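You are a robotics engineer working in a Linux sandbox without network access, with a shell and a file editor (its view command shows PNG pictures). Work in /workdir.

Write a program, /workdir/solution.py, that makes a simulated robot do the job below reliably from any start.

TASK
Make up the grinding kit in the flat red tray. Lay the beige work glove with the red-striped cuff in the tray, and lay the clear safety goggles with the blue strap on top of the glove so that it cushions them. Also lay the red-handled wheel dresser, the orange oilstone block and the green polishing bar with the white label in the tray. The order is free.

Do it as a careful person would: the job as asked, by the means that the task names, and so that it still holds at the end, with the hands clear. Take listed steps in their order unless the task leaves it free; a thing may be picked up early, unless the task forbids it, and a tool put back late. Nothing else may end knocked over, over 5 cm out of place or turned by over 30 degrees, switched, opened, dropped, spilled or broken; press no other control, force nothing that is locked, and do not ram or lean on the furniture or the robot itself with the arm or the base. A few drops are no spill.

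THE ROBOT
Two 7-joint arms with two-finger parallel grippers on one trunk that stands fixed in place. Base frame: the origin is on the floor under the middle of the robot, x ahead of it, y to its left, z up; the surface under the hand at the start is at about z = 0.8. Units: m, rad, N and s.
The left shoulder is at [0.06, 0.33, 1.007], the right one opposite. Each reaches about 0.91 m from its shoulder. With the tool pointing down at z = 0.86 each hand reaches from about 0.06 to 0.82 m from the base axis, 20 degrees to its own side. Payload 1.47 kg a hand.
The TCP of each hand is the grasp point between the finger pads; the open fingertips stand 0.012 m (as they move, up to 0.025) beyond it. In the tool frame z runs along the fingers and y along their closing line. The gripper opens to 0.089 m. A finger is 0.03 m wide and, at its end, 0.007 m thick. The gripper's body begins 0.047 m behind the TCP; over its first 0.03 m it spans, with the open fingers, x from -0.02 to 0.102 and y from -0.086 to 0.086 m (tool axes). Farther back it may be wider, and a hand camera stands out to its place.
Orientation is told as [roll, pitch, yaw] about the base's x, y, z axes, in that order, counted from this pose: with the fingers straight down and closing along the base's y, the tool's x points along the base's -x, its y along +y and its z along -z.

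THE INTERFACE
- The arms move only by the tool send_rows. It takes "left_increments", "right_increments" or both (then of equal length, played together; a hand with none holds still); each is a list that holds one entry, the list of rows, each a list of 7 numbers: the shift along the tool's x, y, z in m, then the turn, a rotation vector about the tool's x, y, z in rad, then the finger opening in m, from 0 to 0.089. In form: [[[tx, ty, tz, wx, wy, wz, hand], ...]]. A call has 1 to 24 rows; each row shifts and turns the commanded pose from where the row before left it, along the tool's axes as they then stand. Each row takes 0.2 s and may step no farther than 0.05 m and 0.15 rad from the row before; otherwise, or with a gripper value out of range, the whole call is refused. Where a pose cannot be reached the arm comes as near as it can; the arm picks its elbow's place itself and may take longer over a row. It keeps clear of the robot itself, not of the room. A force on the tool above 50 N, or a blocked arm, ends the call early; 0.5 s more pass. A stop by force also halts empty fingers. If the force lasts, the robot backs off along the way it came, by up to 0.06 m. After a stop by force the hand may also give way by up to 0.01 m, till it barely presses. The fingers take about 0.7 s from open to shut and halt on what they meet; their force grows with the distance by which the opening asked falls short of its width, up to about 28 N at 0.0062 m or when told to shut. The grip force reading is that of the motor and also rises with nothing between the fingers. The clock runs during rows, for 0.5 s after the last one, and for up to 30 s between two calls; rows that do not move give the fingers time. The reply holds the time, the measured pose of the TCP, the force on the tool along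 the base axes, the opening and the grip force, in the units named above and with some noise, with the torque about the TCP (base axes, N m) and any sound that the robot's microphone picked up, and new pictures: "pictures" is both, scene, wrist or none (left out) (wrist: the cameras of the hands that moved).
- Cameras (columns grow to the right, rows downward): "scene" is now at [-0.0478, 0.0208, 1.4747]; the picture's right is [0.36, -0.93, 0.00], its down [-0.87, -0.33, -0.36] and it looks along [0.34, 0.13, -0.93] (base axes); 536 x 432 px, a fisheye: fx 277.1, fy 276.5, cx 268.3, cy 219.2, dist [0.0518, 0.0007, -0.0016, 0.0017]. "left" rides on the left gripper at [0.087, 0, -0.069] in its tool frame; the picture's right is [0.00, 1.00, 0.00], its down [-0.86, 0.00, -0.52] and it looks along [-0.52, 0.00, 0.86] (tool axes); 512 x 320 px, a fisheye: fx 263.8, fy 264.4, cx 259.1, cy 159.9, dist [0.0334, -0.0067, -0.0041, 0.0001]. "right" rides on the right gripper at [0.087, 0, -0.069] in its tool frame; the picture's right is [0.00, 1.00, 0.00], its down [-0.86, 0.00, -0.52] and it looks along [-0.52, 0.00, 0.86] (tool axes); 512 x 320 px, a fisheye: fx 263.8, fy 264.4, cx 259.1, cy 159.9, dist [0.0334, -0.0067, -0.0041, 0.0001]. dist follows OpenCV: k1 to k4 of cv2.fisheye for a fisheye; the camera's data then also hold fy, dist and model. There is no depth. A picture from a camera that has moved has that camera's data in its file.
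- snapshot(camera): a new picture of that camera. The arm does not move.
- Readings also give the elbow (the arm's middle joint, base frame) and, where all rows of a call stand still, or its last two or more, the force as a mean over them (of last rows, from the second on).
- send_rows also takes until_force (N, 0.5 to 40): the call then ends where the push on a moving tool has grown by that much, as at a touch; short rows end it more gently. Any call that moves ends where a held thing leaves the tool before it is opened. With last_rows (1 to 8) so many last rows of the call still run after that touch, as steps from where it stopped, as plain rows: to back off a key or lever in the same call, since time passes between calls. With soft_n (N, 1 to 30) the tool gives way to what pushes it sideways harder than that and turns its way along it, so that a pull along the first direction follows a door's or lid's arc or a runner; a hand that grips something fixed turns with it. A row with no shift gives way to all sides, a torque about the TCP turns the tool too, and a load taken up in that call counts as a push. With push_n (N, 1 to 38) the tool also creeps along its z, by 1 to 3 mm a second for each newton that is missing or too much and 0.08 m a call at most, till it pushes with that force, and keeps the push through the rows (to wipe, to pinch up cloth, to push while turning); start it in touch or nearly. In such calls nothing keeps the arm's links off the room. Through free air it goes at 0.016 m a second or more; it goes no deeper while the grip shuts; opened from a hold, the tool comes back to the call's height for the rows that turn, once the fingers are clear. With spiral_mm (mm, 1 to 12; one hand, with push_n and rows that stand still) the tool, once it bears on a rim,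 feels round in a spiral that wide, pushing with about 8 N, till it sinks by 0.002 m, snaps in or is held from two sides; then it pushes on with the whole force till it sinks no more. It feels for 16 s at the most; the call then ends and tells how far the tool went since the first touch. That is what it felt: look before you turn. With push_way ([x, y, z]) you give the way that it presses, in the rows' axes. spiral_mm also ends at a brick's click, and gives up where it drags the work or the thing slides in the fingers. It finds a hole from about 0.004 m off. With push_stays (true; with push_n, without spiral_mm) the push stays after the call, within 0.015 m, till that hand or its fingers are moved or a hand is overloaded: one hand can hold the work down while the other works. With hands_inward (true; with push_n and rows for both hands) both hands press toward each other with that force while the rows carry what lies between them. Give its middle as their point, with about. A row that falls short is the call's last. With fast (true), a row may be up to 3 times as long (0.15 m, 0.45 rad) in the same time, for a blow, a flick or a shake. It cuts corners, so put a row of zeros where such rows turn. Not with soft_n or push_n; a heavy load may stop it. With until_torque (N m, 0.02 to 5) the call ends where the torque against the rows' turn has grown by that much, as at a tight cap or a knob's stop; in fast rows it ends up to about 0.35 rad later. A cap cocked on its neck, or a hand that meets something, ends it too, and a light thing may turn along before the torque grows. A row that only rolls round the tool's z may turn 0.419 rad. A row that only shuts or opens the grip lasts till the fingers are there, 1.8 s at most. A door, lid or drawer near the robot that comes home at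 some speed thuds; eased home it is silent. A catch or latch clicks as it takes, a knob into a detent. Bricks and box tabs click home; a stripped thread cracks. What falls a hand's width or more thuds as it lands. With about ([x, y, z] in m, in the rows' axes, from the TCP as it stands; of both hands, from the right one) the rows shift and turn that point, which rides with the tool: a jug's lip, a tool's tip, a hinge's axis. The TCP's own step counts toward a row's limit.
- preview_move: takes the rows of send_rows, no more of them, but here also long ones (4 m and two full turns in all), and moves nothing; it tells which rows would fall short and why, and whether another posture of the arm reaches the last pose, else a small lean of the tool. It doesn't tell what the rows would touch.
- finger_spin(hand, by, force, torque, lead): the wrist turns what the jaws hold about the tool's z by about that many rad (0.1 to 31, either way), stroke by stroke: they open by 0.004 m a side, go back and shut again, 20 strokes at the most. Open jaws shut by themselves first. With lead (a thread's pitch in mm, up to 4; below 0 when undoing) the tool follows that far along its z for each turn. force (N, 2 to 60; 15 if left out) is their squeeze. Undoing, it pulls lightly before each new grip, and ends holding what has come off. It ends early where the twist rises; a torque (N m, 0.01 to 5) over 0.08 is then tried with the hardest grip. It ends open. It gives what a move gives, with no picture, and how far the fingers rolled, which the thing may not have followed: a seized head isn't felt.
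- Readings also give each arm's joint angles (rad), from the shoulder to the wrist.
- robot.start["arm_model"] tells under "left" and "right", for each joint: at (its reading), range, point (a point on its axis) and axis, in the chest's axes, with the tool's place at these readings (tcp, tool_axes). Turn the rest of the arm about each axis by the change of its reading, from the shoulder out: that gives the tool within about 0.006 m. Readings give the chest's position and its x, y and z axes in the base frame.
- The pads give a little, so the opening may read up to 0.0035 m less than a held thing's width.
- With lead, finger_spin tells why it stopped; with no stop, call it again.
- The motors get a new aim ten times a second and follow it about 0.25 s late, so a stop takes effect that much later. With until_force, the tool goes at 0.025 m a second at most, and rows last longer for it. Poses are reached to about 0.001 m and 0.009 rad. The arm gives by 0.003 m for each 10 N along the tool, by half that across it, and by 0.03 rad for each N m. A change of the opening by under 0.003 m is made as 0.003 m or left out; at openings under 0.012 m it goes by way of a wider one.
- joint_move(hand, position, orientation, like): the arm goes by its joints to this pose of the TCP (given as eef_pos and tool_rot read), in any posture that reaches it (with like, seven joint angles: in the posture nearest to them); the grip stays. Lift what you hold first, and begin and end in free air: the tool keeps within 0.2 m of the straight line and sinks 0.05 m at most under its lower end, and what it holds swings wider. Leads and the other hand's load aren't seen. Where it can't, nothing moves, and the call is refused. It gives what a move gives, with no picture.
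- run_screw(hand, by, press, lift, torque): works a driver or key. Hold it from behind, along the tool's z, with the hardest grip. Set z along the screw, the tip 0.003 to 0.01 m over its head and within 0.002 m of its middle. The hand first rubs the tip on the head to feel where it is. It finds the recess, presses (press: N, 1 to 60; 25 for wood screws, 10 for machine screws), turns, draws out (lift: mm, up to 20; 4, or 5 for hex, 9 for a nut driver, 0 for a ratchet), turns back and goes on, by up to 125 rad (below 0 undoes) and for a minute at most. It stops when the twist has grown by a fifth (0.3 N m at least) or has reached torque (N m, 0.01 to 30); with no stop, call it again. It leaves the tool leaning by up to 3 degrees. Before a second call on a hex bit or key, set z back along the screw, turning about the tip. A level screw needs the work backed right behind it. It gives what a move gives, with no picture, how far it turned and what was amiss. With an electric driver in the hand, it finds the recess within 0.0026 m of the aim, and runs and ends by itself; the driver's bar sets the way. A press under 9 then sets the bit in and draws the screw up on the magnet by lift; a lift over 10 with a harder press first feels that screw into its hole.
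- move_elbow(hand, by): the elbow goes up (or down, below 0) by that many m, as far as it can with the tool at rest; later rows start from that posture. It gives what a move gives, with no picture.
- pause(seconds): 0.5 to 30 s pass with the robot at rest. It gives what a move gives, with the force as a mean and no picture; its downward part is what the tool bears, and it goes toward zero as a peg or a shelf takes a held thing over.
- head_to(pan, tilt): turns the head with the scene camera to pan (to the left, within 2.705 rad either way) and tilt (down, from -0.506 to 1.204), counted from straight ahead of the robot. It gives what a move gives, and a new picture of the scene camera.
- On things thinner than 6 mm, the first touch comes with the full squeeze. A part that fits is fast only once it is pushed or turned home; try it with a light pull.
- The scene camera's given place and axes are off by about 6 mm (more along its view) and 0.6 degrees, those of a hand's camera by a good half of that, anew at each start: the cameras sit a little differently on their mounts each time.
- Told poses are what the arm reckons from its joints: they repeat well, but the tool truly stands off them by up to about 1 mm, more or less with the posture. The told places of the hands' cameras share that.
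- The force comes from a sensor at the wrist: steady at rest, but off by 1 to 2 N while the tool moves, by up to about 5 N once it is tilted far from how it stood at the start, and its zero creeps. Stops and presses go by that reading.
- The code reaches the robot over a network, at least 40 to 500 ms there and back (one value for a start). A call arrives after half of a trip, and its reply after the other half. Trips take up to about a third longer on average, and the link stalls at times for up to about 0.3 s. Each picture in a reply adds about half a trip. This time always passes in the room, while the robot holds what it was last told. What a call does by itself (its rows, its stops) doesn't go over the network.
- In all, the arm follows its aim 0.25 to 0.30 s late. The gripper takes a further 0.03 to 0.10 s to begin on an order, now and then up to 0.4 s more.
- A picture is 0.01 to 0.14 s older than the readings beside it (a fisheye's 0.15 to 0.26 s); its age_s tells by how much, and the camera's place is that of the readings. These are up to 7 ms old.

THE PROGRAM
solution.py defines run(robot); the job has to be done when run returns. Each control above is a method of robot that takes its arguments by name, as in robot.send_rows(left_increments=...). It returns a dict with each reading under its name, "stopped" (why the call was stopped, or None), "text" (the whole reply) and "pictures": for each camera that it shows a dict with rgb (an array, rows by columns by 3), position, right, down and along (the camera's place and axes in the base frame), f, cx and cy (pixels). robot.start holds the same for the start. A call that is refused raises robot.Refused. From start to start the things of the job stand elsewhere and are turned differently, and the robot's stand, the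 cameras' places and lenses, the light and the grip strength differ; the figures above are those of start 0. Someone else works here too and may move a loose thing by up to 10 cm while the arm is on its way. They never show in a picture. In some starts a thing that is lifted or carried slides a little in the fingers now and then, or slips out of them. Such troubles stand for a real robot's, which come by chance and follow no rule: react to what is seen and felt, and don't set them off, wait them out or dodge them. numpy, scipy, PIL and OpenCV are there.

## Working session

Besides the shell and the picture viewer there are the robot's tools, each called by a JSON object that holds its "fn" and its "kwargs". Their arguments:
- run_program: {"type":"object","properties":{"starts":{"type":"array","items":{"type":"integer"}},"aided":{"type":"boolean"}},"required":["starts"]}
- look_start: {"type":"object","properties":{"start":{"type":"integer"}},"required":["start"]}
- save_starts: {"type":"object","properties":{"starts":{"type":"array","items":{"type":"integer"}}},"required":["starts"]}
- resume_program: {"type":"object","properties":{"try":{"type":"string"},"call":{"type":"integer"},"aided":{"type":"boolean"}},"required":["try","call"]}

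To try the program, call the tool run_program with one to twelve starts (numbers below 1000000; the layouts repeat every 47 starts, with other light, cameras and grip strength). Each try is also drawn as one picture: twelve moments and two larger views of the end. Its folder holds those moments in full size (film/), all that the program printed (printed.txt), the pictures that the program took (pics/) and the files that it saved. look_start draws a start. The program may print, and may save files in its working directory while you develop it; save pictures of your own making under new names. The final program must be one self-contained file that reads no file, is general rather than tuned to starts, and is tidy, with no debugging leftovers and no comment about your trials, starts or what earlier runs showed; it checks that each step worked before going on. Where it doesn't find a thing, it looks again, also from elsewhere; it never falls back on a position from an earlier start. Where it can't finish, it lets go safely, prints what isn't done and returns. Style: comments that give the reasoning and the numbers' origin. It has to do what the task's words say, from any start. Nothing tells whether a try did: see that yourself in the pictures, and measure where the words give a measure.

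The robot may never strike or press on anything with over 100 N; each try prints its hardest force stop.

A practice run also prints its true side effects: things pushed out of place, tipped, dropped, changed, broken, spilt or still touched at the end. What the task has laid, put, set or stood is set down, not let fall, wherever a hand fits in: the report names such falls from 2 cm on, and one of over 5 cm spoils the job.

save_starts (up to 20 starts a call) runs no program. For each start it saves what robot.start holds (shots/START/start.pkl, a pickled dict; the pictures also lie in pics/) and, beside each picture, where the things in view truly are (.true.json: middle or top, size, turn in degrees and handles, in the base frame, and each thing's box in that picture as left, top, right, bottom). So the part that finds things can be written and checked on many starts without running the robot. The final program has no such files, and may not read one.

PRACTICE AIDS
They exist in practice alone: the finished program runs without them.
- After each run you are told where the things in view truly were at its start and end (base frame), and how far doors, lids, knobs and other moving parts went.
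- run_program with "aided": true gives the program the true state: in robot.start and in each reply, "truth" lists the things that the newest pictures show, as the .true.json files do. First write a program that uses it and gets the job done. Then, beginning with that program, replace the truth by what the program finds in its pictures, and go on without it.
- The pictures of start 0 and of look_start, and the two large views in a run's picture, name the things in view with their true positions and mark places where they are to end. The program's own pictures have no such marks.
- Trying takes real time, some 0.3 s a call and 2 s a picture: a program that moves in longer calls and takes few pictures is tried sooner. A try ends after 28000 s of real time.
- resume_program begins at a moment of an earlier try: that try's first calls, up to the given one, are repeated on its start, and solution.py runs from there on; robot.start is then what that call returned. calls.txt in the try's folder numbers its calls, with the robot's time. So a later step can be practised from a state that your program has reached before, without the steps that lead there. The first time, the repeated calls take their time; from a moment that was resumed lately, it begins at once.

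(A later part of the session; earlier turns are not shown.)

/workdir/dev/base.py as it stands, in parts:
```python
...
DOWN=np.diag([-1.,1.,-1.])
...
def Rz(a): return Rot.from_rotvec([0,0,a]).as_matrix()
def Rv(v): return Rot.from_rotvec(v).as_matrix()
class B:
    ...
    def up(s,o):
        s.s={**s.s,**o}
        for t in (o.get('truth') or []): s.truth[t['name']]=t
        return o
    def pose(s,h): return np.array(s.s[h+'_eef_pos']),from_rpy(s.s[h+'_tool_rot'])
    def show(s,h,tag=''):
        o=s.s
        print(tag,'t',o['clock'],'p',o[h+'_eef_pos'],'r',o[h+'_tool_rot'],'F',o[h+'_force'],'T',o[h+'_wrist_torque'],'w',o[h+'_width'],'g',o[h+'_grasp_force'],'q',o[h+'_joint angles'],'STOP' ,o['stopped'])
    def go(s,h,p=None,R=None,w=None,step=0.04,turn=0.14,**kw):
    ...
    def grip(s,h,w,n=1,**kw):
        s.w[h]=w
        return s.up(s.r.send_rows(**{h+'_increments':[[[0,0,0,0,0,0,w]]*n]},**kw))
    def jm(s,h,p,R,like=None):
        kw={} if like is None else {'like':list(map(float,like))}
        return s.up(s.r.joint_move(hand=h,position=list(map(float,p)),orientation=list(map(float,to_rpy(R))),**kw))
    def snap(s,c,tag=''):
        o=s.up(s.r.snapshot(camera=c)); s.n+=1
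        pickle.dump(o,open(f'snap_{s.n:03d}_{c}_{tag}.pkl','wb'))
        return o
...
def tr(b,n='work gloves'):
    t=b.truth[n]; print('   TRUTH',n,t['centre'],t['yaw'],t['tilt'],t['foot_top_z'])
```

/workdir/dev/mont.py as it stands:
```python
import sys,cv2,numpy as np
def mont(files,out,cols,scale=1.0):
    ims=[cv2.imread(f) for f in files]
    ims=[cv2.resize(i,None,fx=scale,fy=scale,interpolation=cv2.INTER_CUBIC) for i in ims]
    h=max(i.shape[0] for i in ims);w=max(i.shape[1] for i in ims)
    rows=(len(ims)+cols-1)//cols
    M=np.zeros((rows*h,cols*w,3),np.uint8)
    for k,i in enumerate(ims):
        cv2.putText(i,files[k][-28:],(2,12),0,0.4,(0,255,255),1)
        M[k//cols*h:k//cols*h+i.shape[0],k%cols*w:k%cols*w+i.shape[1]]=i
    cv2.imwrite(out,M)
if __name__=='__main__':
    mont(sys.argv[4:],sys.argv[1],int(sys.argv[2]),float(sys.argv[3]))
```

View /workdir/dev/v/a.png

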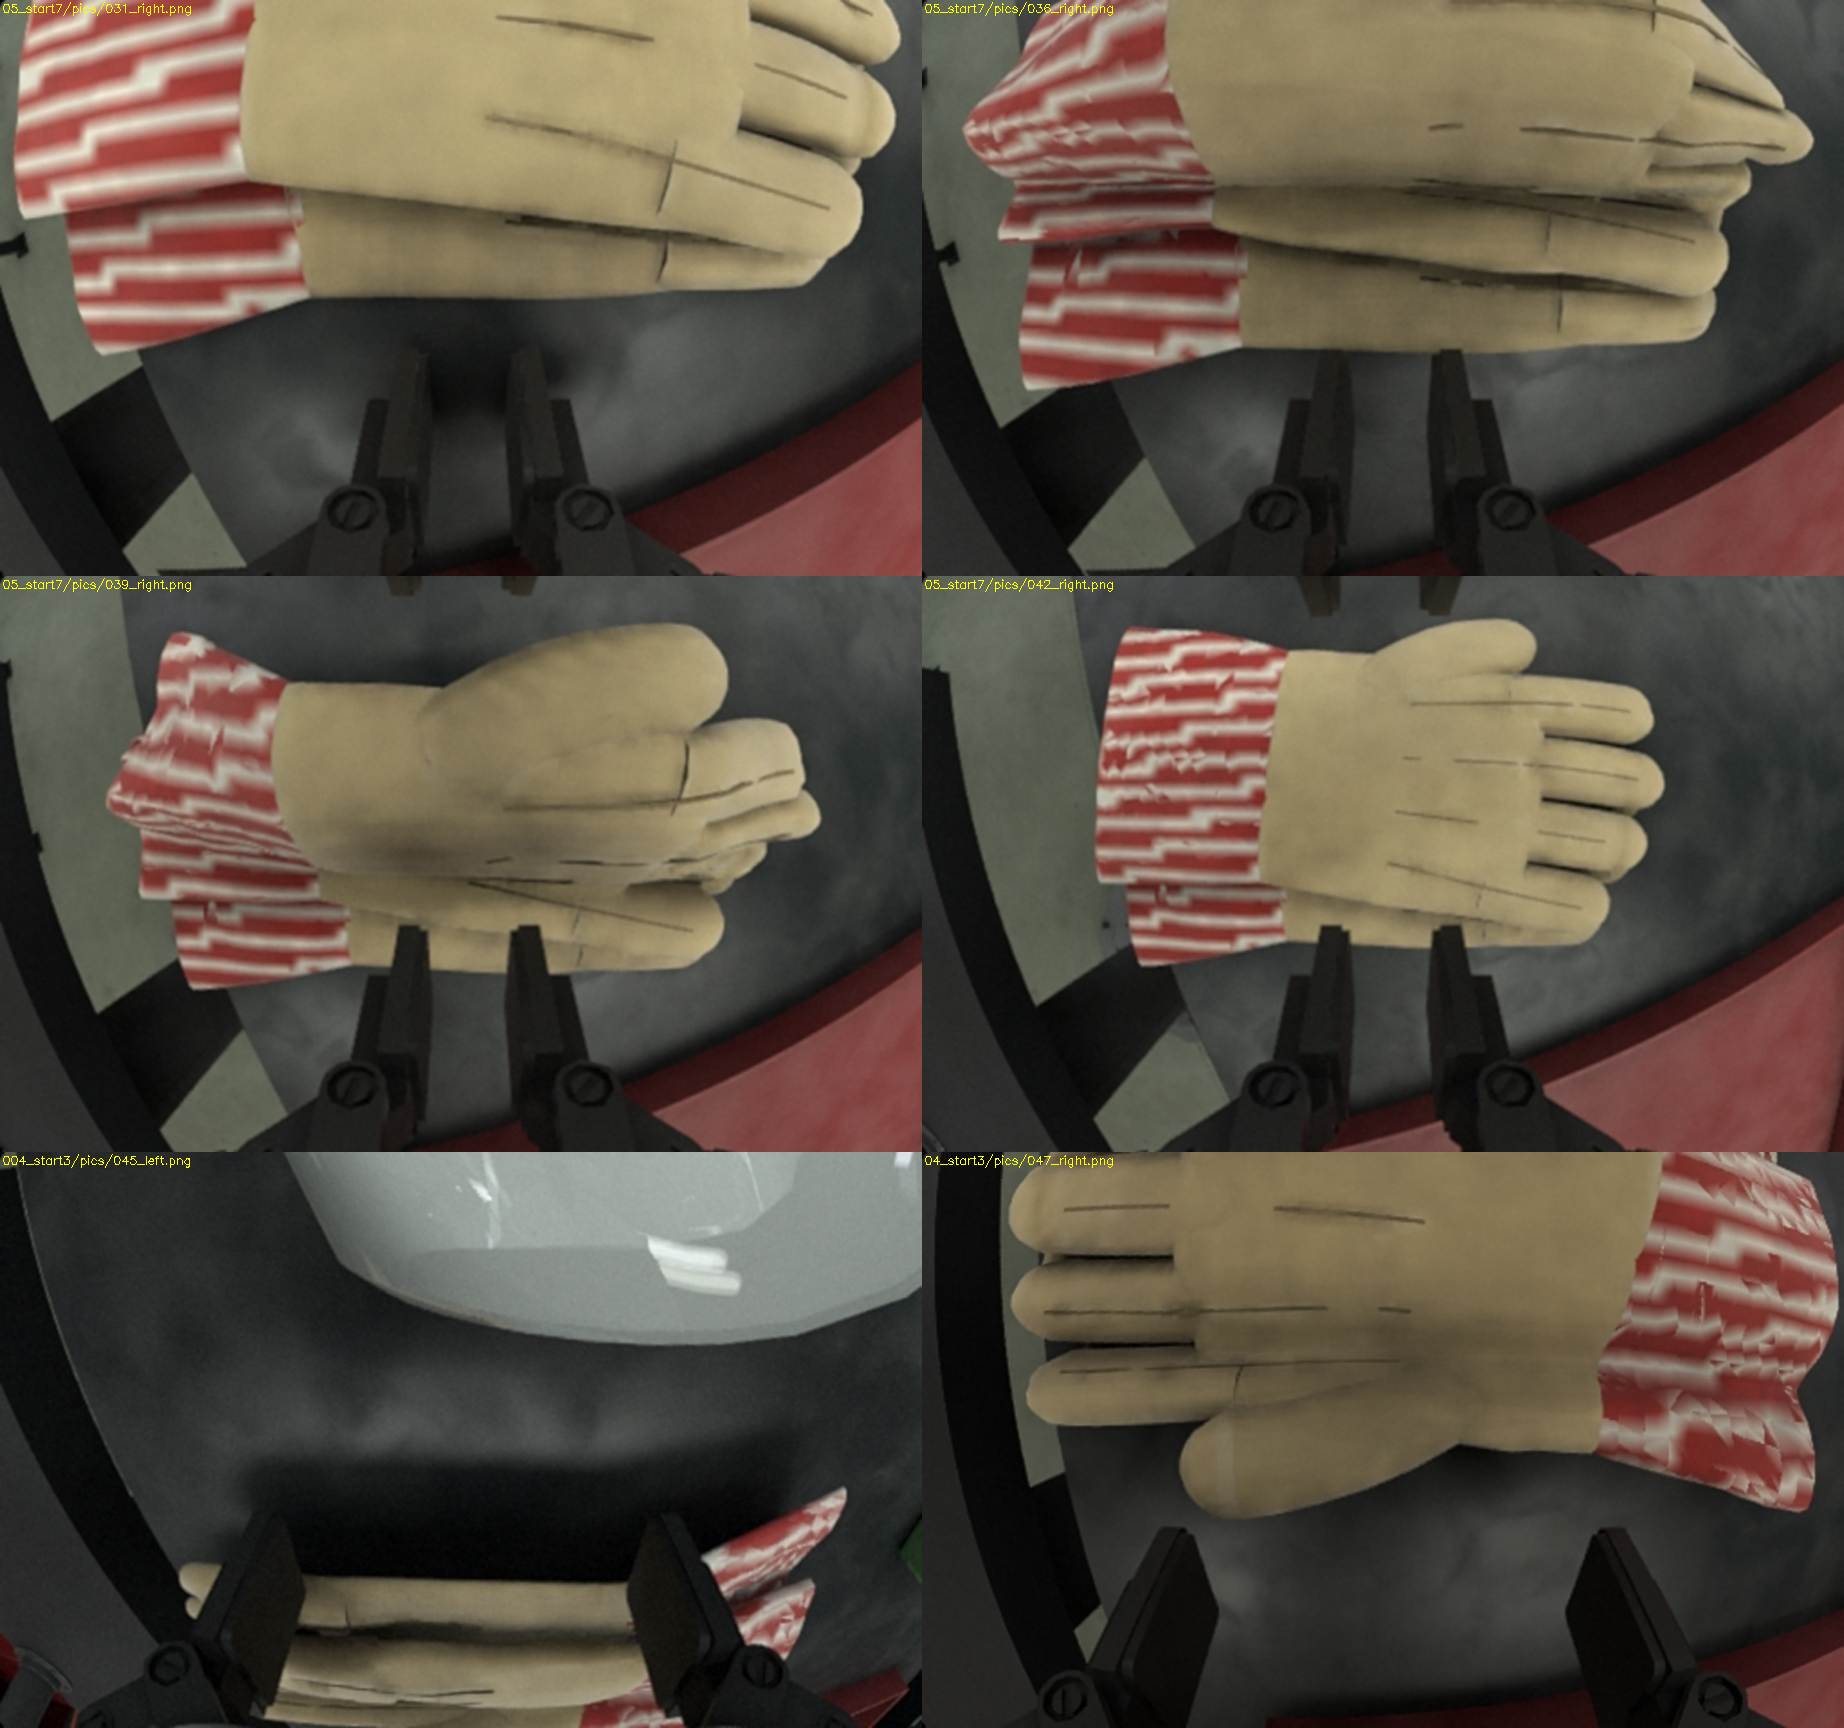

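View /workdir/dev/v/b.png

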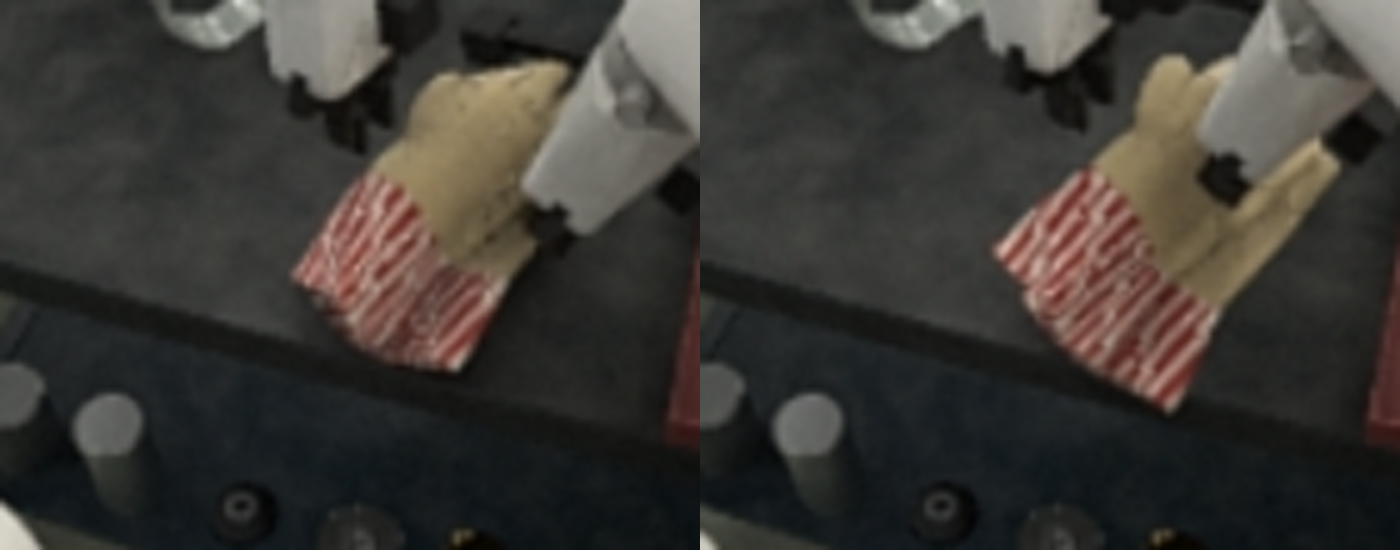

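```bash
cd /workdir; cat >> dev/base.py <<'E'
Z=np.array([0,0,1.])
def ext(w): return np.sqrt(0.055**2-(w/2-0.009)**2)-0.0293
def gframe(b):
    g=b.truth['work gloves']; c=np.array(g['centre'])*[1,1,0]; yaw=np.radians(g['yaw'])
    return c,yaw,np.array([np.cos(yaw),np.sin(yaw),0]),np.array([-np.sin(yaw),np.cos(yaw),0])
def close_rows(w0,w1,n,side=0.0):
    ws=np.linspace(w0,w1,n+1)
    return [[0,float(side*(ws[k]-ws[k+1])/2),float(ext(ws[k])-ext(ws[k+1])),0,0,0,float(ws[k+1])] for k in range(n)]
E
cat > dev/e5.py <<'E'
def run(robot):
    b=B(robot); h='left'
    c,yaw,ax,ay=gframe(b)
    b.jm(h,c+Z,Rz(yaw+np.pi)@DOWN,like=[0,-0.2,0,2,0,1.3,0]); b.show(h,'jm')
    for name,v,tilt,f in (('centre',0.0,0,10),('edge-',-0.034,0.2,6),('edge+',0.036,-0.2,6),('centre20',0.0,0,20)):
        c,yaw,ax,ay=gframe(b); c=c+v*ay-0.015*ax
        R=Rv(ax*tilt)@Rz(yaw+np.pi)@DOWN
        print('=====',name)
        b.go(h,c+0.865*Z,R,w=0.089); b.grip(h,0.089,2)
        b.go(h,c+0.82*Z,R,step=0.004,until_force=3); b.show(h,'touch'); b.snap(h)
        b.grip(h,0.089,3,push_n=f); b.show(h,'push')
        for w0,w1 in ((0.089,0.07),(0.07,0.04),(0.04,0.0)):
            o=b.up(robot.send_rows(left_increments=[close_rows(w0,w1,5)],push_n=f)); b.show(h,'pinch'); b.snap(h); tr(b)
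            b.w[h]=w1
        p,R=b.pose(h)
        b.go(h,p+0.03*Z,R,step=0.01); b.show(h,'lift'); b.snap(h); tr(b)
        if b.s['left_width']>0.005:
            b.go(h,p+0.1*Z,R,step=0.01); b.show(h,'lift'); b.snap(h); b.snap('scene'); b.snap('right'); tr(b)
            b.go(h,p,R,step=0.005,until_force=4); b.grip(h,0.089,2); b.go(h,p+0.05*Z,R); b.snap(h); tr(b)
E
cat dev/base.py dev/e5.py > solution.py
```

```text
(no output)
```

{"fn": "run_program", "kwargs": {"starts": [7], "aided": true}}

```text
start 7: the program ran to its end; ended at 73 s after 53 calls; force stops 1, the hardest at 50 N; side effects: none; picture: runs/006_start7/film.png
truly, at the start (base frame, m): work gloves middle [0.513, 0.222, 0.813], turned -16.0 degrees; tray top [0.622, -0.083, 0.802], turned -176.0 degrees; safety goggles middle [0.711, 0.463, 0.837], turned -42.0 degrees; wheel dresser middle [0.644, -0.412, 0.812], turned 27.0 degrees; oilstone middle [0.805, -0.403, 0.81], turned -117.0 degrees; polishing bar middle [0.878, 0.152, 0.815], turned -132.0 degrees; red tray middle [0.622, -0.083, 0.812], turned -176.0 degrees
truly, at the end (base frame, m): work gloves middle [0.515, 0.219, 0.813], turned -21.0 degrees; tray top [0.622, -0.083, 0.802], turned -176.0 degrees; safety goggles middle [0.711, 0.463, 0.837], turned -42.0 degrees; wheel dresser middle [0.644, -0.412, 0.812], turned 27.0 degrees; oilstone middle [0.805, -0.403, 0.81], turned -117.0 degrees; polishing bar middle [0.878, 0.152, 0.815], turned -132.0 degrees; red tray middle [0.622, -0.083, 0.812], turned -176.0 degrees
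 p [0.5247, 0.2876, 0.8458] r [0.203, 0.007, 2.835] F [0.8, 2.2, 8.1] T [-0.25, 0.03, -0.03] w 0.0432 g 10.3 q [0.075, 0.197, -0.061, 2.169, 0.279, 0.85, -0.487] STOP None
   TRUTH work gloves [0.518, 0.229, 0.816] -21.0 0 [0.794, 0.838]
pinch t 54.4 p [0.5252, 0.2881, 0.8478] r [0.206, 0.007, 2.834] F [1.7, 2.3, 7.0] T [-0.23, -0.04, -0.01] w 0.0388 g 24.9 q [0.073, 0.194, -0.061, 2.166, 0.279, 0.857, -0.487] STOP None
   TRUTH work gloves [0.518, 0.228, 0.817] -21.0 0 [0.792, 0.841]
lift t 56.7 p [0.5225, 0.287, 0.8737] r [0.195, -0.005, 2.826] F [-0.3, 0.1, -0.1] T [-0.02, -0.04, 0.01] w 0.0 g 20.7 q [0.08, 0.145, -0.065, 2.143, 0.244, 0.932, -0.452] STOP stopped in row 4 (left hand): the held thing left the tool; the commanded pose is now the measured one
   TRUTH work gloves [0.514, 0.22, 0.813] -21.0 0 [0.8, 0.826]
===== centre20
touch t 62.3 p [0.4999, 0.2252, 0.8381] r [0.0, 0.0, 2.774] F [-0.4, 0.2, 0.5] T [-0.01, -0.03, 0.01] w 0.0887 g 0.5 q [0.223, 0.134, 0.01, 2.283, -0.002, 0.724, -0.133] STOP stopped in row 9 (left hand): the force on the tool changed by as much as was asked; the commanded pose now lies on the row's line, as far along as the tool got
push t 64.1 p [0.5005, 0.2253, 0.8383] r [0.0, 0.003, 2.773] F [-10.2, 3.1, 21.5] T [-0.03, 0.22, -0.02] w 0.0891 g 0.2 q [0.222, 0.138, 0.01, 2.281, 0.0, 0.721, -0.134] STOP None
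pinch t 66.0 p [0.5034, 0.2255, 0.844] r [0.0, 0.007, 2.775] F [-3.7, 2.2, 19.8] T [0.06, 0.34, 0.03] w 0.0724 g 11.1 q [0.222, 0.129, 0.01, 2.272, 0.0, 0.733, -0.134] STOP None
   TRUTH work gloves [0.515, 0.22, 0.813] -21.0 0 [0.8, 0.826]
pinch t 68.4 p [0.5056, 0.2277, 0.8507] r [-0.017, 0.012, 2.78] F [-0.1, 4.7, 20.0] T [0.6, 0.03, 0.02] w 0.0411 g 4.6 q [0.225, 0.117, 0.005, 2.267, -0.024, 0.744, -0.112] STOP None
   TRUTH work gloves [0.516, 0.22, 0.817] -21.0 0 [0.79, 0.844]
pinch t 70.0 p [0.5056, 0.227, 0.8516] r [-0.023, 0.009, 2.78] F [-0.7, 0.0, 0.7] T [0.0, -0.01, -0.01] w 0.0313 g 0.5 q [0.229, 0.115, 0.007, 2.265, -0.033, 0.749, -0.101] STOP stopped in row 1 (left hand): the force on the tool passed its limit at 50 N (the readings are from after the stop); the commanded pose is now the measured one
   TRUTH work gloves [0.515, 0.219, 0.813] -21.0 0 [0.8, 0.826]
lift t 72.0 p [0.5059, 0.2281, 0.8812] r [-0.021, 0.012, 2.782] F [0.0, 0.1, -0.1] T [-0.01, -0.01, 0.0] w 0.0 g 21.8 q [0.225, 0.061, 0.007, 2.238, -0.028, 0.829, -0.108] STOP None
   TRUTH work gloves [0.515, 0.219, 0.813] -21.0 0 [0.8, 0.826]
```

```bash
cd /workdir; d=$(ls -d runs/* | tail -1); sed 's/ q \[[^]]*\]//' $d/printed.txt | cut -c1-220; python3 dev/mont.py dev/v/a.png 5 0.7 $(ls $d/pics/*.png | tail -n +4)
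```

```text
jm t 3.5 p [0.5137, 0.2223, 0.9995] r [0.002, -0.002, 2.864] F [-0.2, 0.1, 0.4] T [-0.01, -0.03, 0.0] w 0.0887 g 0.1 STOP None
===== centre
touch t 9.2 p [0.4984, 0.2258, 0.8384] r [-0.002, 0.0, 2.861] F [0.1, 1.1, 1.0] T [-0.09, 0.06, -0.02] w 0.0887 g 0.1 STOP stopped in row 9 (left hand): the force on the tool changed by as much as was asked; the commande
push t 11.1 p [0.4984, 0.2254, 0.8381] r [-0.002, 0.002, 2.859] F [-3.9, 0.7, 10.4] T [-0.09, 0.17, -0.01] w 0.0891 g 0.5 STOP None
pinch t 13.1 p [0.5001, 0.2252, 0.8453] r [0.0, 0.003, 2.859] F [-1.2, 0.8, 3.0] T [0.02, 0.1, -0.01] w 0.0677 g 0.2 STOP stopped in row 5 (left hand): the held thing left the tool; the commanded pose is now the measured
   TRUTH work gloves [0.513, 0.222, 0.813] -16.0 0 [0.8, 0.826]
pinch t 15.8 p [0.5016, 0.2225, 0.8509] r [0.01, 0.014, 2.854] F [-0.1, -1.1, 1.2] T [0.07, 0.06, 0.02] w 0.0377 g 0.2 STOP stopped in row 5 (left hand): the held thing left the tool; the commanded pose is now the measur
   TRUTH work gloves [0.516, 0.225, 0.813] -16.0 0 [0.8, 0.826]
pinch t 19.2 p [0.5037, 0.2229, 0.8506] r [0.002, 0.015, 2.85] F [-1.1, 2.0, 10.1] T [0.1, 0.17, -0.01] w 0.0 g 18.4 STOP None
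   TRUTH work gloves [0.515, 0.214, 0.813] -16.0 0 [0.8, 0.826]
lift t 20.9 p [0.5021, 0.2223, 0.8616] r [0.005, 0.016, 2.85] F [0.0, 0.1, 0.0] T [-0.01, 0.01, 0.0] w 0.0 g 3.4 STOP stopped in row 3 (left hand): the held thing left the tool; the commanded pose is now the measured one
   TRUTH work gloves [0.515, 0.214, 0.813] -16.0 0 [0.8, 0.826]
===== edge-
touch t 26.2 p [0.4904, 0.1852, 0.847] r [-0.202, 0.0, 2.864] F [0.1, 0.4, -0.3] T [-0.04, 0.01, 0.0] w 0.0884 g 0.0 STOP stopped in row 7 (left hand): the force on the tool changed by as much as was asked; the commanded
push t 28.0 p [0.4914, 0.187, 0.8411] r [-0.199, -0.002, 2.864] F [-0.5, -0.4, 0.8] T [-0.07, 0.04, 0.01] w 0.0887 g 0.8 STOP None
pinch t 29.9 p [0.4912, 0.1871, 0.8393] r [-0.195, 0.0, 2.862] F [0.1, -0.7, 1.0] T [-0.11, 0.02, 0.0] w 0.0704 g 0.9 STOP None
   TRUTH work gloves [0.519, 0.225, 0.813] -18.0 0 [0.8, 0.826]
pinch t 32.5 p [0.4918, 0.1844, 0.8456] r [-0.204, 0.0, 2.86] F [-1.8, -2.0, 6.5] T [0.18, 0.02, 0.04] w 0.0405 g 8.1 STOP None
   TRUTH work gloves [0.523, 0.237, 0.814] -18.0 0 [0.799, 0.83]
pinch t 35.7 p [0.4924, 0.1833, 0.8512] r [-0.201, 0.006, 2.859] F [-0.4, -3.1, 8.0] T [0.24, -0.01, 0.04] w 0.0275 g 25.8 STOP None
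   TRUTH work gloves [0.525, 0.241, 0.817] -17.0 0 [0.796, 0.837]
lift t 37.9 p [0.4909, 0.1859, 0.8764] r [-0.197, 0.0, 2.859] F [0.1, 0.3, 0.0] T [-0.04, 0.0, 0.0] w 0.0 g 22.7 STOP stopped in row 4 (left hand): the held thing left the tool; the commanded pose is now the measured one
   TRUTH work gloves [0.524, 0.246, 0.813] -18.0 0 [0.8, 0.826]
===== edge+
touch t 44.4 p [0.5207, 0.2855, 0.8285] r [0.206, -0.002, 2.828] F [-0.2, 0.8, 0.5] T [-0.05, -0.01, 0.01] w 0.0887 g 0.1 STOP stopped in row 12 (left hand): the force on the tool changed by as much as was asked; the com
push t 46.2 p [0.5209, 0.284, 0.8277] r [0.213, 0.0, 2.824] F [-2.8, 1.1, 5.6] T [-0.29, 0.09, -0.07] w 0.0891 g 0.6 STOP None
pinch t 48.6 p [0.5238, 0.2857, 0.8361] r [0.204, 0.004, 2.831] F [0.5, 1.7, 7.1] T [-0.27, 0.17, -0.01] w 0.0717 g 4.5 STOP None
   TRUTH work gloves [0.524, 0.24, 0.814] -19.0 0 [0.798, 0.831]
pinch t 51.8 p [0.5247, 0.2876, 0.8458] r [0.203, 0.007, 2.835] F [0.8, 2.2, 8.1] T [-0.25, 0.03, -0.03] w 0.0432 g 10.3 STOP None
   TRUTH work gloves [0.518, 0.229, 0.816] -21.0 0 [0.794, 0.838]
pinch t 54.4 p [0.5252, 0.2881, 0.8478] r [0.206, 0.007, 2.834] F [1.7, 2.3, 7.0] T [-0.23, -0.04, -0.01] w 0.0388 g 24.9 STOP None
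   TRUTH work gloves [0.518, 0.228, 0.817] -21.0 0 [0.792, 0.841]
lift t 56.7 p [0.5225, 0.287, 0.8737] r [0.195, -0.005, 2.826] F [-0.3, 0.1, -0.1] T [-0.02, -0.04, 0.01] w 0.0 g 20.7 STOP stopped in row 4 (left hand): the held thing left the tool; the commanded pose is now the measur
   TRUTH work gloves [0.514, 0.22, 0.813] -21.0 0 [0.8, 0.826]
===== centre20
touch t 62.3 p [0.4999, 0.2252, 0.8381] r [0.0, 0.0, 2.774] F [-0.4, 0.2, 0.5] T [-0.01, -0.03, 0.01] w 0.0887 g 0.5 STOP stopped in row 9 (left hand): the force on the tool changed by as much as was asked; the commanded
push t 64.1 p [0.5005, 0.2253, 0.8383] r [0.0, 0.003, 2.773] F [-10.2, 3.1, 21.5] T [-0.03, 0.22, -0.02] w 0.0891 g 0.2 STOP None
pinch t 66.0 p [0.5034, 0.2255, 0.844] r [0.0, 0.007, 2.775] F [-3.7, 2.2, 19.8] T [0.06, 0.34, 0.03] w 0.0724 g 11.1 STOP None
   TRUTH work gloves [0.515, 0.22, 0.813] -21.0 0 [0.8, 0.826]
pinch t 68.4 p [0.5056, 0.2277, 0.8507] r [-0.017, 0.012, 2.78] F [-0.1, 4.7, 20.0] T [0.6, 0.03, 0.02] w 0.0411 g 4.6 STOP None
   TRUTH work gloves [0.516, 0.22, 0.817] -21.0 0 [0.79, 0.844]
pinch t 70.0 p [0.5056, 0.227, 0.8516] r [-0.023, 0.009, 2.78] F [-0.7, 0.0, 0.7] T [0.0, -0.01, -0.01] w 0.0313 g 0.5 STOP stopped in row 1 (left hand): the force on the tool passed its limit at 50 N (the readings are f
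   TRUTH work gloves [0.515, 0.219, 0.813] -21.0 0 [0.8, 0.826]
lift t 72.0 p [0.5059, 0.2281, 0.8812] r [-0.021, 0.012, 2.782] F [0.0, 0.1, -0.1] T [-0.01, -0.01, 0.0] w 0.0 g 21.8 STOP None
   TRUTH work gloves [0.515, 0.219, 0.813] -21.0 0 [0.8, 0.826]
```

View /workdir/dev/v/a.png

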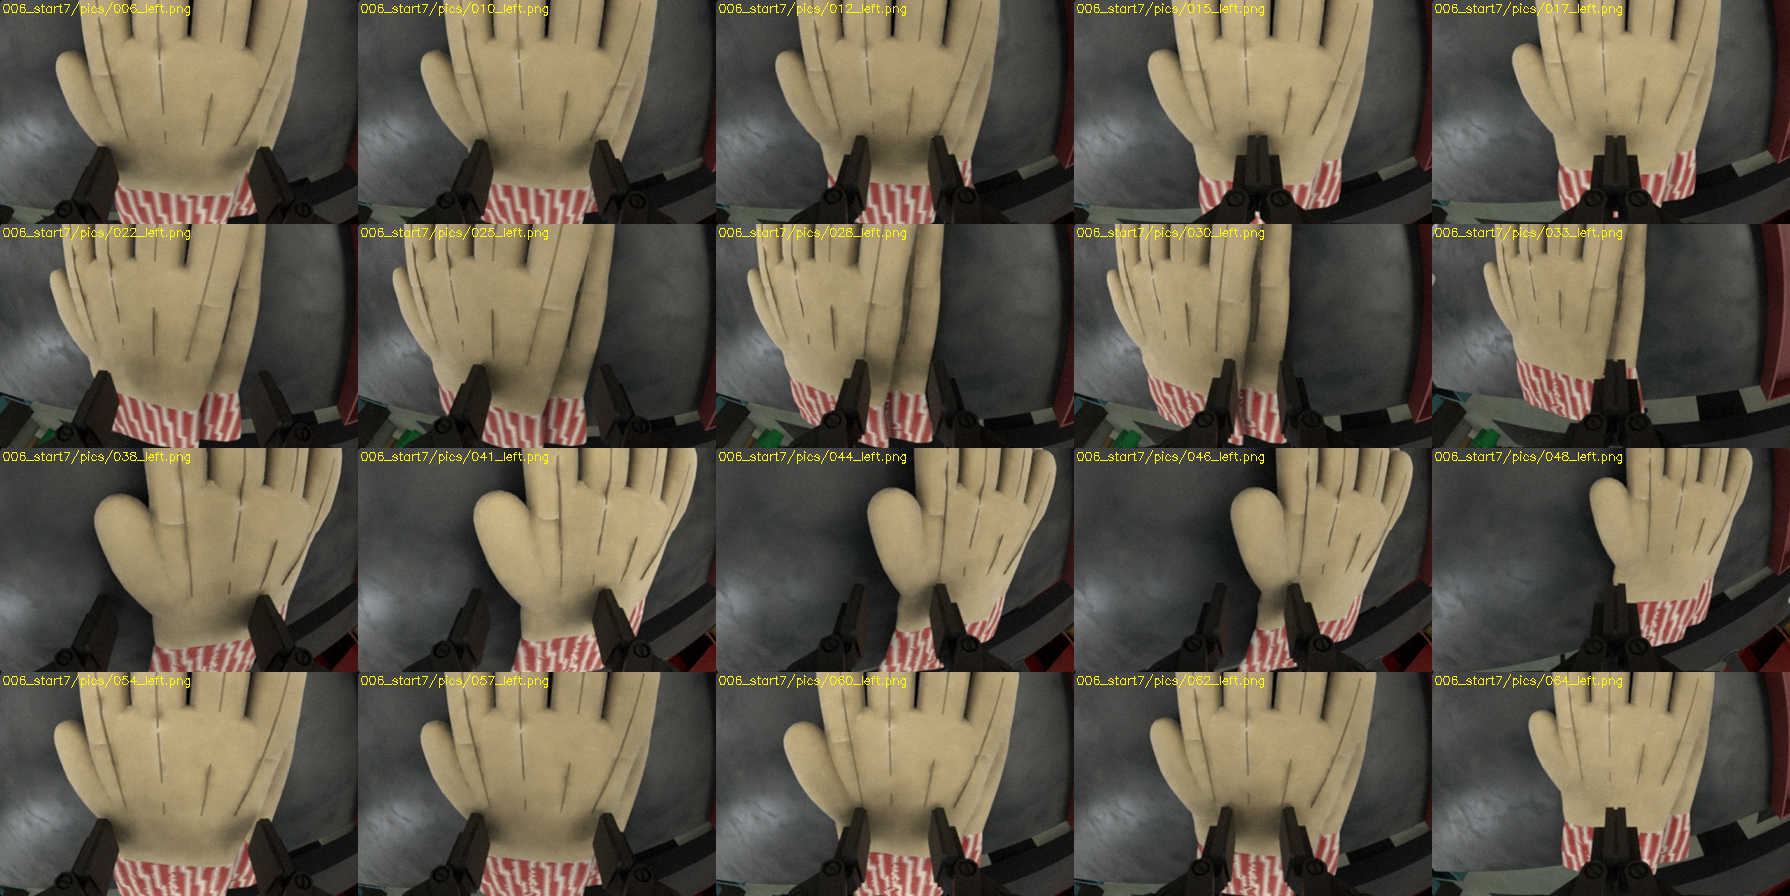

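```bash
cd /workdir; cat >> dev/base.py <<'E'
def path_rows(poses):
    rows=[]
    for (p0,R0,_),(p1,R1,w) in zip(poses[:-1],poses[1:]):
        rows.append([*map(float,R0.T@(p1-p0)),*map(float,Rot.from_matrix(R0.T@R1).as_rotvec()),float(np.clip(w,0,0.089))])
    return rows
def edge_pose(P,out,xdir,w,t):
    # inner fingertip at P, outer finger lower by tilt t
    d=out*np.cos(t)-Z*np.sin(t); z=-out*np.sin(t)-Z*np.cos(t)
    R=np.stack([xdir,np.cross(z,xdir),z],1)
    return P+d*w/2-z*ext(w),R,w
E
cat > dev/e6.py <<'E'
def run(robot):
    b=B(robot); h='left'
    c,yaw,ax,ay=gframe(b)
    b.jm(h,c+Z,np.stack([ax,np.cross(-Z,ax),-Z],1),like=[0,-0.2,0,2,0,1.3,1.5]); b.show(h,'jm')
    Rr=Rv(np.cross(-Z,ax)*0.65)@np.stack([-ax,np.cross(-Z,-ax),-Z],1)
    b.jm('right',c-0.17*ax-0.03*ay+0.90*Z,Rr,like=[1,0.5,0,1.6,0,1,2.5]); b.show('right','jm')
    V={'A':(10,[(0.089,0.25),(0.078,0.25),(0.066,0.05),(0.052,-0.15),(0.04,-0.25),(0.02,-0.25)]),
       'B':(10,[(0.062,0.36),(0.052,0.36),(0.046,0.05),(0.038,-0.25),(0.03,-0.45),(0.015,-0.45)]),
       'C':(16,[(0.089,0.26),(0.078,0.30),(0.066,0.34),(0.052,0.42),(0.04,0.5),(0.02,0.5)])}
    for name,(f,S) in V.items():
        c,yaw,ax,ay=gframe(b); w,t=S[0]
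        P=c+(-0.079+w*np.cos(t))*ay+0.826*Z
        print('=====',name)
        p,R,_=edge_pose(P,-ay,ax,w,t)
        b.go(h,p+0.035*Z,R,w=w); b.grip(h,w,2)
        b.go(h,p-0.006*Z,R,step=0.004,until_force=3); b.show(h,'touch')
        b.grip(h,w,3,push_n=f); b.show(h,'push')
        for s0,s1 in zip(S[:-1],S[1:]):
            poses=[edge_pose(P,-ay,ax,*s) for s in np.linspace(s0,s1,6)]
            o=b.up(robot.send_rows(left_increments=[path_rows(poses)],push_n=f)); b.show(h,'pinch'); b.snap('right'); tr(b)
            b.w[h]=s1[0]
        p,R=b.pose(h)
        b.go(h,p+0.03*Z,R,step=0.01); b.show(h,'lift'); b.snap('right'); tr(b)
        if b.s['left_width']>b.w[h]+0.003:
            b.go(h,p+0.1*Z,R,step=0.01); b.show(h,'lift'); b.snap('right'); tr(b)
            b.go(h,p,R,step=0.005,until_force=4); b.grip(h,0.089,2); b.go(h,p+0.05*Z,R); tr(b)
E
cat dev/base.py dev/e6.py > solution.py
cat > dev/last.sh <<'E'
d=$(ls -d runs/* | tail -1); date; echo $d; sed 's/ q \[[^]]*\]//; s/ T \[[^]]*\]//; s/STOP None//; s/(left hand)//' $d/printed.txt | cut -c1-190
E
```

```text
(no output)
```

{"fn": "run_program", "kwargs": {"starts": [16], "aided": true}}

```text
start 16: the program ran to its end; ended at 77 s after 55 calls; force stops 0; side effects: work gloves on the floor; work gloves was dropped, not set down; picture: runs/007_start16/film.png
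truly, at the start (base frame, m): work gloves middle [0.431, 0.305, 0.813], turned 88.0 degrees; tray top [0.658, -0.057, 0.802], turned 174.0 degrees; safety goggles middle [0.786, 0.561, 0.837], turned 8.0 degrees; wheel dresser middle [0.506, -0.394, 0.812], turned 4.0 degrees; oilstone middle [0.632, -0.263, 0.81], turned 179.0 degrees; polishing bar middle [0.703, 0.288, 0.815], turned -27.0 degrees; red tray middle [0.658, -0.057, 0.812], turned 174.0 degrees
truly, at the end (base frame, m): work gloves middle [0.236, 0.326, 0.013], turned 40.0 degrees; tray top [0.658, -0.057, 0.802], turned 174.0 degrees; safety goggles middle [0.786, 0.561, 0.837], turned 8.0 degrees; wheel dresser middle [0.506, -0.394, 0.812], turned 4.0 degrees; oilstone middle [0.632, -0.263, 0.81], turned 179.0 degrees; polishing bar middle [0.703, 0.288, 0.815], turned -27.0 degrees; red tray middle [0.658, -0.057, 0.812], turned 174.0 degrees
 g 6.6 q [-0.077, -0.456, 0.216, 2.946, 0.257, 0.199, 1.415] STOP None
   TRUTH work gloves [0.396, 0.308, 0.826] 86.0 0 [0.783, 0.869]
===== C
touch t 54.6 p [0.4363, 0.3044, 0.8256] r [-0.267, -0.002, -1.637] F [-0.4, 0.2, 1.2] T [0.01, -0.01, -0.01] w 0.0889 g 0.8 q [-0.213, 0.122, 0.283, 2.311, -0.037, 0.981, 1.6] STOP stopped in row 11 (left hand): the force on the tool changed by as much as was asked; the commanded pose now lies on the row's line, as far along as the tool got
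push t 55.9 p [0.4363, 0.3042, 0.8247] r [-0.274, -0.002, -1.637] F [-2.3, -0.1, 17.1] T [0.03, 0.52, 0.02] w 0.0892 g 1.7 q [-0.211, 0.129, 0.281, 2.304, -0.04, 0.988, 1.604] STOP None
pinch t 57.6 p [0.4336, 0.3043, 0.828] r [-0.304, 0.002, -1.639] F [0.7, -1.1, 16.5] T [0.01, 0.38, -0.02] w 0.0803 g 7.5 q [-0.208, 0.138, 0.281, 2.283, -0.044, 1.031, 1.606] STOP None
   TRUTH work gloves [0.396, 0.308, 0.826] 86.0 0 [0.783, 0.869]
pinch t 59.4 p [0.4285, 0.3048, 0.8311] r [-0.351, 0.002, -1.639] F [-0.3, -1.0, 16.6] T [-0.01, 0.61, -0.02] w 0.0684 g 6.8 q [-0.206, 0.152, 0.279, 2.255, -0.045, 1.093, 1.609] STOP None
   TRUTH work gloves [0.396, 0.308, 0.826] 86.0 0 [0.783, 0.869]
pinch t 61.2 p [0.4243, 0.3052, 0.8338] r [-0.431, 0.002, -1.639] F [1.9, -1.5, 14.8] T [-0.01, 0.45, -0.03] w 0.0541 g 4.5 q [-0.201, 0.199, 0.278, 2.19, -0.054, 1.192, 1.618] STOP None
   TRUTH work gloves [0.396, 0.308, 0.826] 86.0 0 [0.783, 0.869]
pinch t 63.6 p [0.4204, 0.3057, 0.8345] r [-0.511, 0.0, -1.639] F [2.0, -1.8, 15.1] T [-0.03, 0.45, 0.02] w 0.0452 g 21.5 q [-0.194, 0.253, 0.272, 2.128, -0.059, 1.285, 1.623] STOP None
   TRUTH work gloves [0.393, 0.308, 0.826] 86.0 0 [0.784, 0.868]
pinch t 66.0 p [0.4111, 0.3066, 0.8357] r [-0.501, 0.0, -1.644] F [4.4, -0.7, 10.1] T [0.16, 0.21, -0.03] w 0.0424 g 26.8 q [-0.197, 0.215, 0.272, 2.173, -0.054, 1.264, 1.613] STOP None
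   TRUTH work gloves [0.384, 0.309, 0.827] 86.0 0 [0.784, 0.87]
lift t 67.6 p [0.4062, 0.3067, 0.8596] r [-0.508, -0.002, -1.644] F [-1.2, -0.2, -1.7] T [-0.02, 0.0, -0.05] w 0.0296 g 23.8 q [-0.197, 0.161, 0.272, 2.164, -0.037, 1.332, 1.599] STOP None
   TRUTH work gloves [0.384, 0.311, 0.825] 86.0 30 [0.755, 0.895]
lift t 70.6 p [0.4109, 0.3062, 0.9361] r [-0.499, 0.0, -1.642] F [-0.1, -0.2, -0.9] T [0.02, -0.05, -0.03] w 0.026 g 27.6 q [-0.194, 0.058, 0.267, 2.047, -0.012, 1.536, 1.58] STOP None
   TRUTH work gloves [0.381, 0.309, 0.853] 82.0 61 [0.771, 0.935]
   TRUTH work gloves [0.236, 0.326, 0.013] 40.0 0 [0.0, 0.026]
```

```bash
cd /workdir; sh dev/last.sh; d=$(ls -d runs/* | tail -1); python3 dev/mont.py dev/v/a.png 4 0.9 $(ls $d/pics/*.png | tail -n +4)
```

```text
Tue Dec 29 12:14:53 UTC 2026
runs/007_start16
jm t 5.6 p [0.431, 0.3051, 1.0002] r [-0.004, 0.005, -1.609] F [-0.2, 0.1, -0.4] w 0.0889 g 0.1 
jm t 11.2 p [0.4553, 0.1339, 0.9001] r [-0.002, -0.651, 1.534] F [0.2, 0.0, 0.2] w 0.0889 g 0.0 
===== A
touch t 16.7 p [0.4706, 0.3036, 0.8265] r [-0.246, -0.002, -1.602] F [-0.3, -0.4, 0.6] w 0.0889 g 0.0 STOP stopped in row 11 : the force on the tool changed by as much as was asked; the comm
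push t 18.0 p [0.47, 0.3036, 0.8255] r [-0.255, -0.002, -1.602] F [-1.0, 0.9, 11.1] w 0.0892 g 0.8 
pinch t 19.6 p [0.4671, 0.3036, 0.8301] r [-0.246, -0.002, -1.602] F [1.3, 1.0, 8.2] w 0.0811 g 13.1 
   TRUTH work gloves [0.431, 0.305, 0.814] 88.0 0 [0.8, 0.828]
pinch t 21.4 p [0.4618, 0.3036, 0.8432] r [-0.044, 0.002, -1.601] F [3.3, -0.3, 14.4] w 0.0676 g 11.9 
   TRUTH work gloves [0.424, 0.306, 0.819] 88.0 0 [0.793, 0.846]
pinch t 23.9 p [0.4485, 0.3039, 0.8505] r [0.164, 0.0, -1.6] F [0.9, 1.0, 13.8] w 0.0528 g 8.0 
   TRUTH work gloves [0.41, 0.307, 0.822] 86.0 0 [0.79, 0.855]
pinch t 26.1 p [0.4405, 0.3038, 0.8465] r [0.269, 0.002, -1.604] F [0.1, -0.2, 2.7] w 0.0408 g 0.0 STOP stopped in row 5 : the held thing left the tool; the commanded pose is now the measure
   TRUTH work gloves [0.412, 0.307, 0.813] 87.0 0 [0.8, 0.826]
pinch t 28.5 p [0.4376, 0.3036, 0.8463] r [0.292, -0.002, -1.604] F [5.4, 0.1, 10.8] w 0.0216 g 4.2 
   TRUTH work gloves [0.411, 0.307, 0.813] 87.0 0 [0.8, 0.826]
lift t 29.7 p [0.4325, 0.3044, 0.8594] r [0.265, 0.005, -1.605] F [-0.2, 0.3, -0.5] w 0.0195 g 0.0 STOP stopped in row 3 : the held thing left the tool; the commanded pose is now the measure
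   TRUTH work gloves [0.407, 0.307, 0.813] 87.0 0 [0.8, 0.826]
===== B
touch t 35.6 p [0.4647, 0.3041, 0.8336] r [-0.36, 0.005, -1.623] F [-0.5, 0.4, 1.1] w 0.0619 g 0.1 STOP stopped in row 11 : the force on the tool changed by as much as was asked; the command
push t 36.9 p [0.4647, 0.304, 0.833] r [-0.365, 0.003, -1.623] F [0.9, -0.8, 9.7] w 0.0629 g 3.4 
pinch t 38.5 p [0.4609, 0.3042, 0.8363] r [-0.368, 0.0, -1.623] F [-0.3, -0.5, 10.8] w 0.0528 g 3.4 
   TRUTH work gloves [0.407, 0.307, 0.813] 87.0 0 [0.8, 0.826]
pinch t 41.0 p [0.4537, 0.3044, 0.8476] r [-0.047, 0.002, -1.623] F [1.4, 0.1, 13.8] w 0.0473 g 5.7 
   TRUTH work gloves [0.407, 0.307, 0.818] 86.0 0 [0.795, 0.842]
pinch t 43.3 p [0.4428, 0.3052, 0.8554] r [0.262, 0.0, -1.623] F [0.9, 0.5, 15.1] w 0.0432 g 24.3 
   TRUTH work gloves [0.405, 0.307, 0.823] 86.0 0 [0.789, 0.857]
pinch t 45.1 p [0.434, 0.3058, 0.8588] r [0.466, 0.0, -1.621] F [2.4, 0.8, 15.4] w 0.0411 g 24.3 
   TRUTH work gloves [0.402, 0.307, 0.825] 86.0 0 [0.786, 0.864]
pinch t 47.0 p [0.4301, 0.3054, 0.8602] r [0.483, -0.004, -1.616] F [8.1, 0.9, 17.3] w 0.0387 g 23.1 
   TRUTH work gloves [0.398, 0.307, 0.825] 86.0 0 [0.786, 0.865]
lift t 48.6 p [0.421, 0.3065, 0.8761] r [0.448, 0.007, -1.624] F [0.0, -0.2, -0.1] w 0.0172 g 6.6 
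   TRUTH work gloves [0.396, 0.308, 0.826] 86.0 0 [0.783, 0.869]
===== C
touch t 54.6 p [0.4363, 0.3044, 0.8256] r [-0.267, -0.002, -1.637] F [-0.4, 0.2, 1.2] w 0.0889 g 0.8 STOP stopped in row 11 : the force on the tool changed by as much as was asked; the comma
push t 55.9 p [0.4363, 0.3042, 0.8247] r [-0.274, -0.002, -1.637] F [-2.3, -0.1, 17.1] w 0.0892 g 1.7 
pinch t 57.6 p [0.4336, 0.3043, 0.828] r [-0.304, 0.002, -1.639] F [0.7, -1.1, 16.5] w 0.0803 g 7.5 
   TRUTH work gloves [0.396, 0.308, 0.826] 86.0 0 [0.783, 0.869]
pinch t 59.4 p [0.4285, 0.3048, 0.8311] r [-0.351, 0.002, -1.639] F [-0.3, -1.0, 16.6] w 0.0684 g 6.8 
   TRUTH work gloves [0.396, 0.308, 0.826] 86.0 0 [0.783, 0.869]
pinch t 61.2 p [0.4243, 0.3052, 0.8338] r [-0.431, 0.002, -1.639] F [1.9, -1.5, 14.8] w 0.0541 g 4.5 
   TRUTH work gloves [0.396, 0.308, 0.826] 86.0 0 [0.783, 0.869]
pinch t 63.6 p [0.4204, 0.3057, 0.8345] r [-0.511, 0.0, -1.639] F [2.0, -1.8, 15.1] w 0.0452 g 21.5 
   TRUTH work gloves [0.393, 0.308, 0.826] 86.0 0 [0.784, 0.868]
pinch t 66.0 p [0.4111, 0.3066, 0.8357] r [-0.501, 0.0, -1.644] F [4.4, -0.7, 10.1] w 0.0424 g 26.8 
   TRUTH work gloves [0.384, 0.309, 0.827] 86.0 0 [0.784, 0.87]
lift t 67.6 p [0.4062, 0.3067, 0.8596] r [-0.508, -0.002, -1.644] F [-1.2, -0.2, -1.7] w 0.0296 g 23.8 
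   TRUTH work gloves [0.384, 0.311, 0.825] 86.0 30 [0.755, 0.895]
lift t 70.6 p [0.4109, 0.3062, 0.9361] r [-0.499, 0.0, -1.642] F [-0.1, -0.2, -0.9] w 0.026 g 27.6 
   TRUTH work gloves [0.381, 0.309, 0.853] 82.0 61 [0.771, 0.935]
   TRUTH work gloves [0.236, 0.326, 0.013] 40.0 0 [0.0, 0.026]
```

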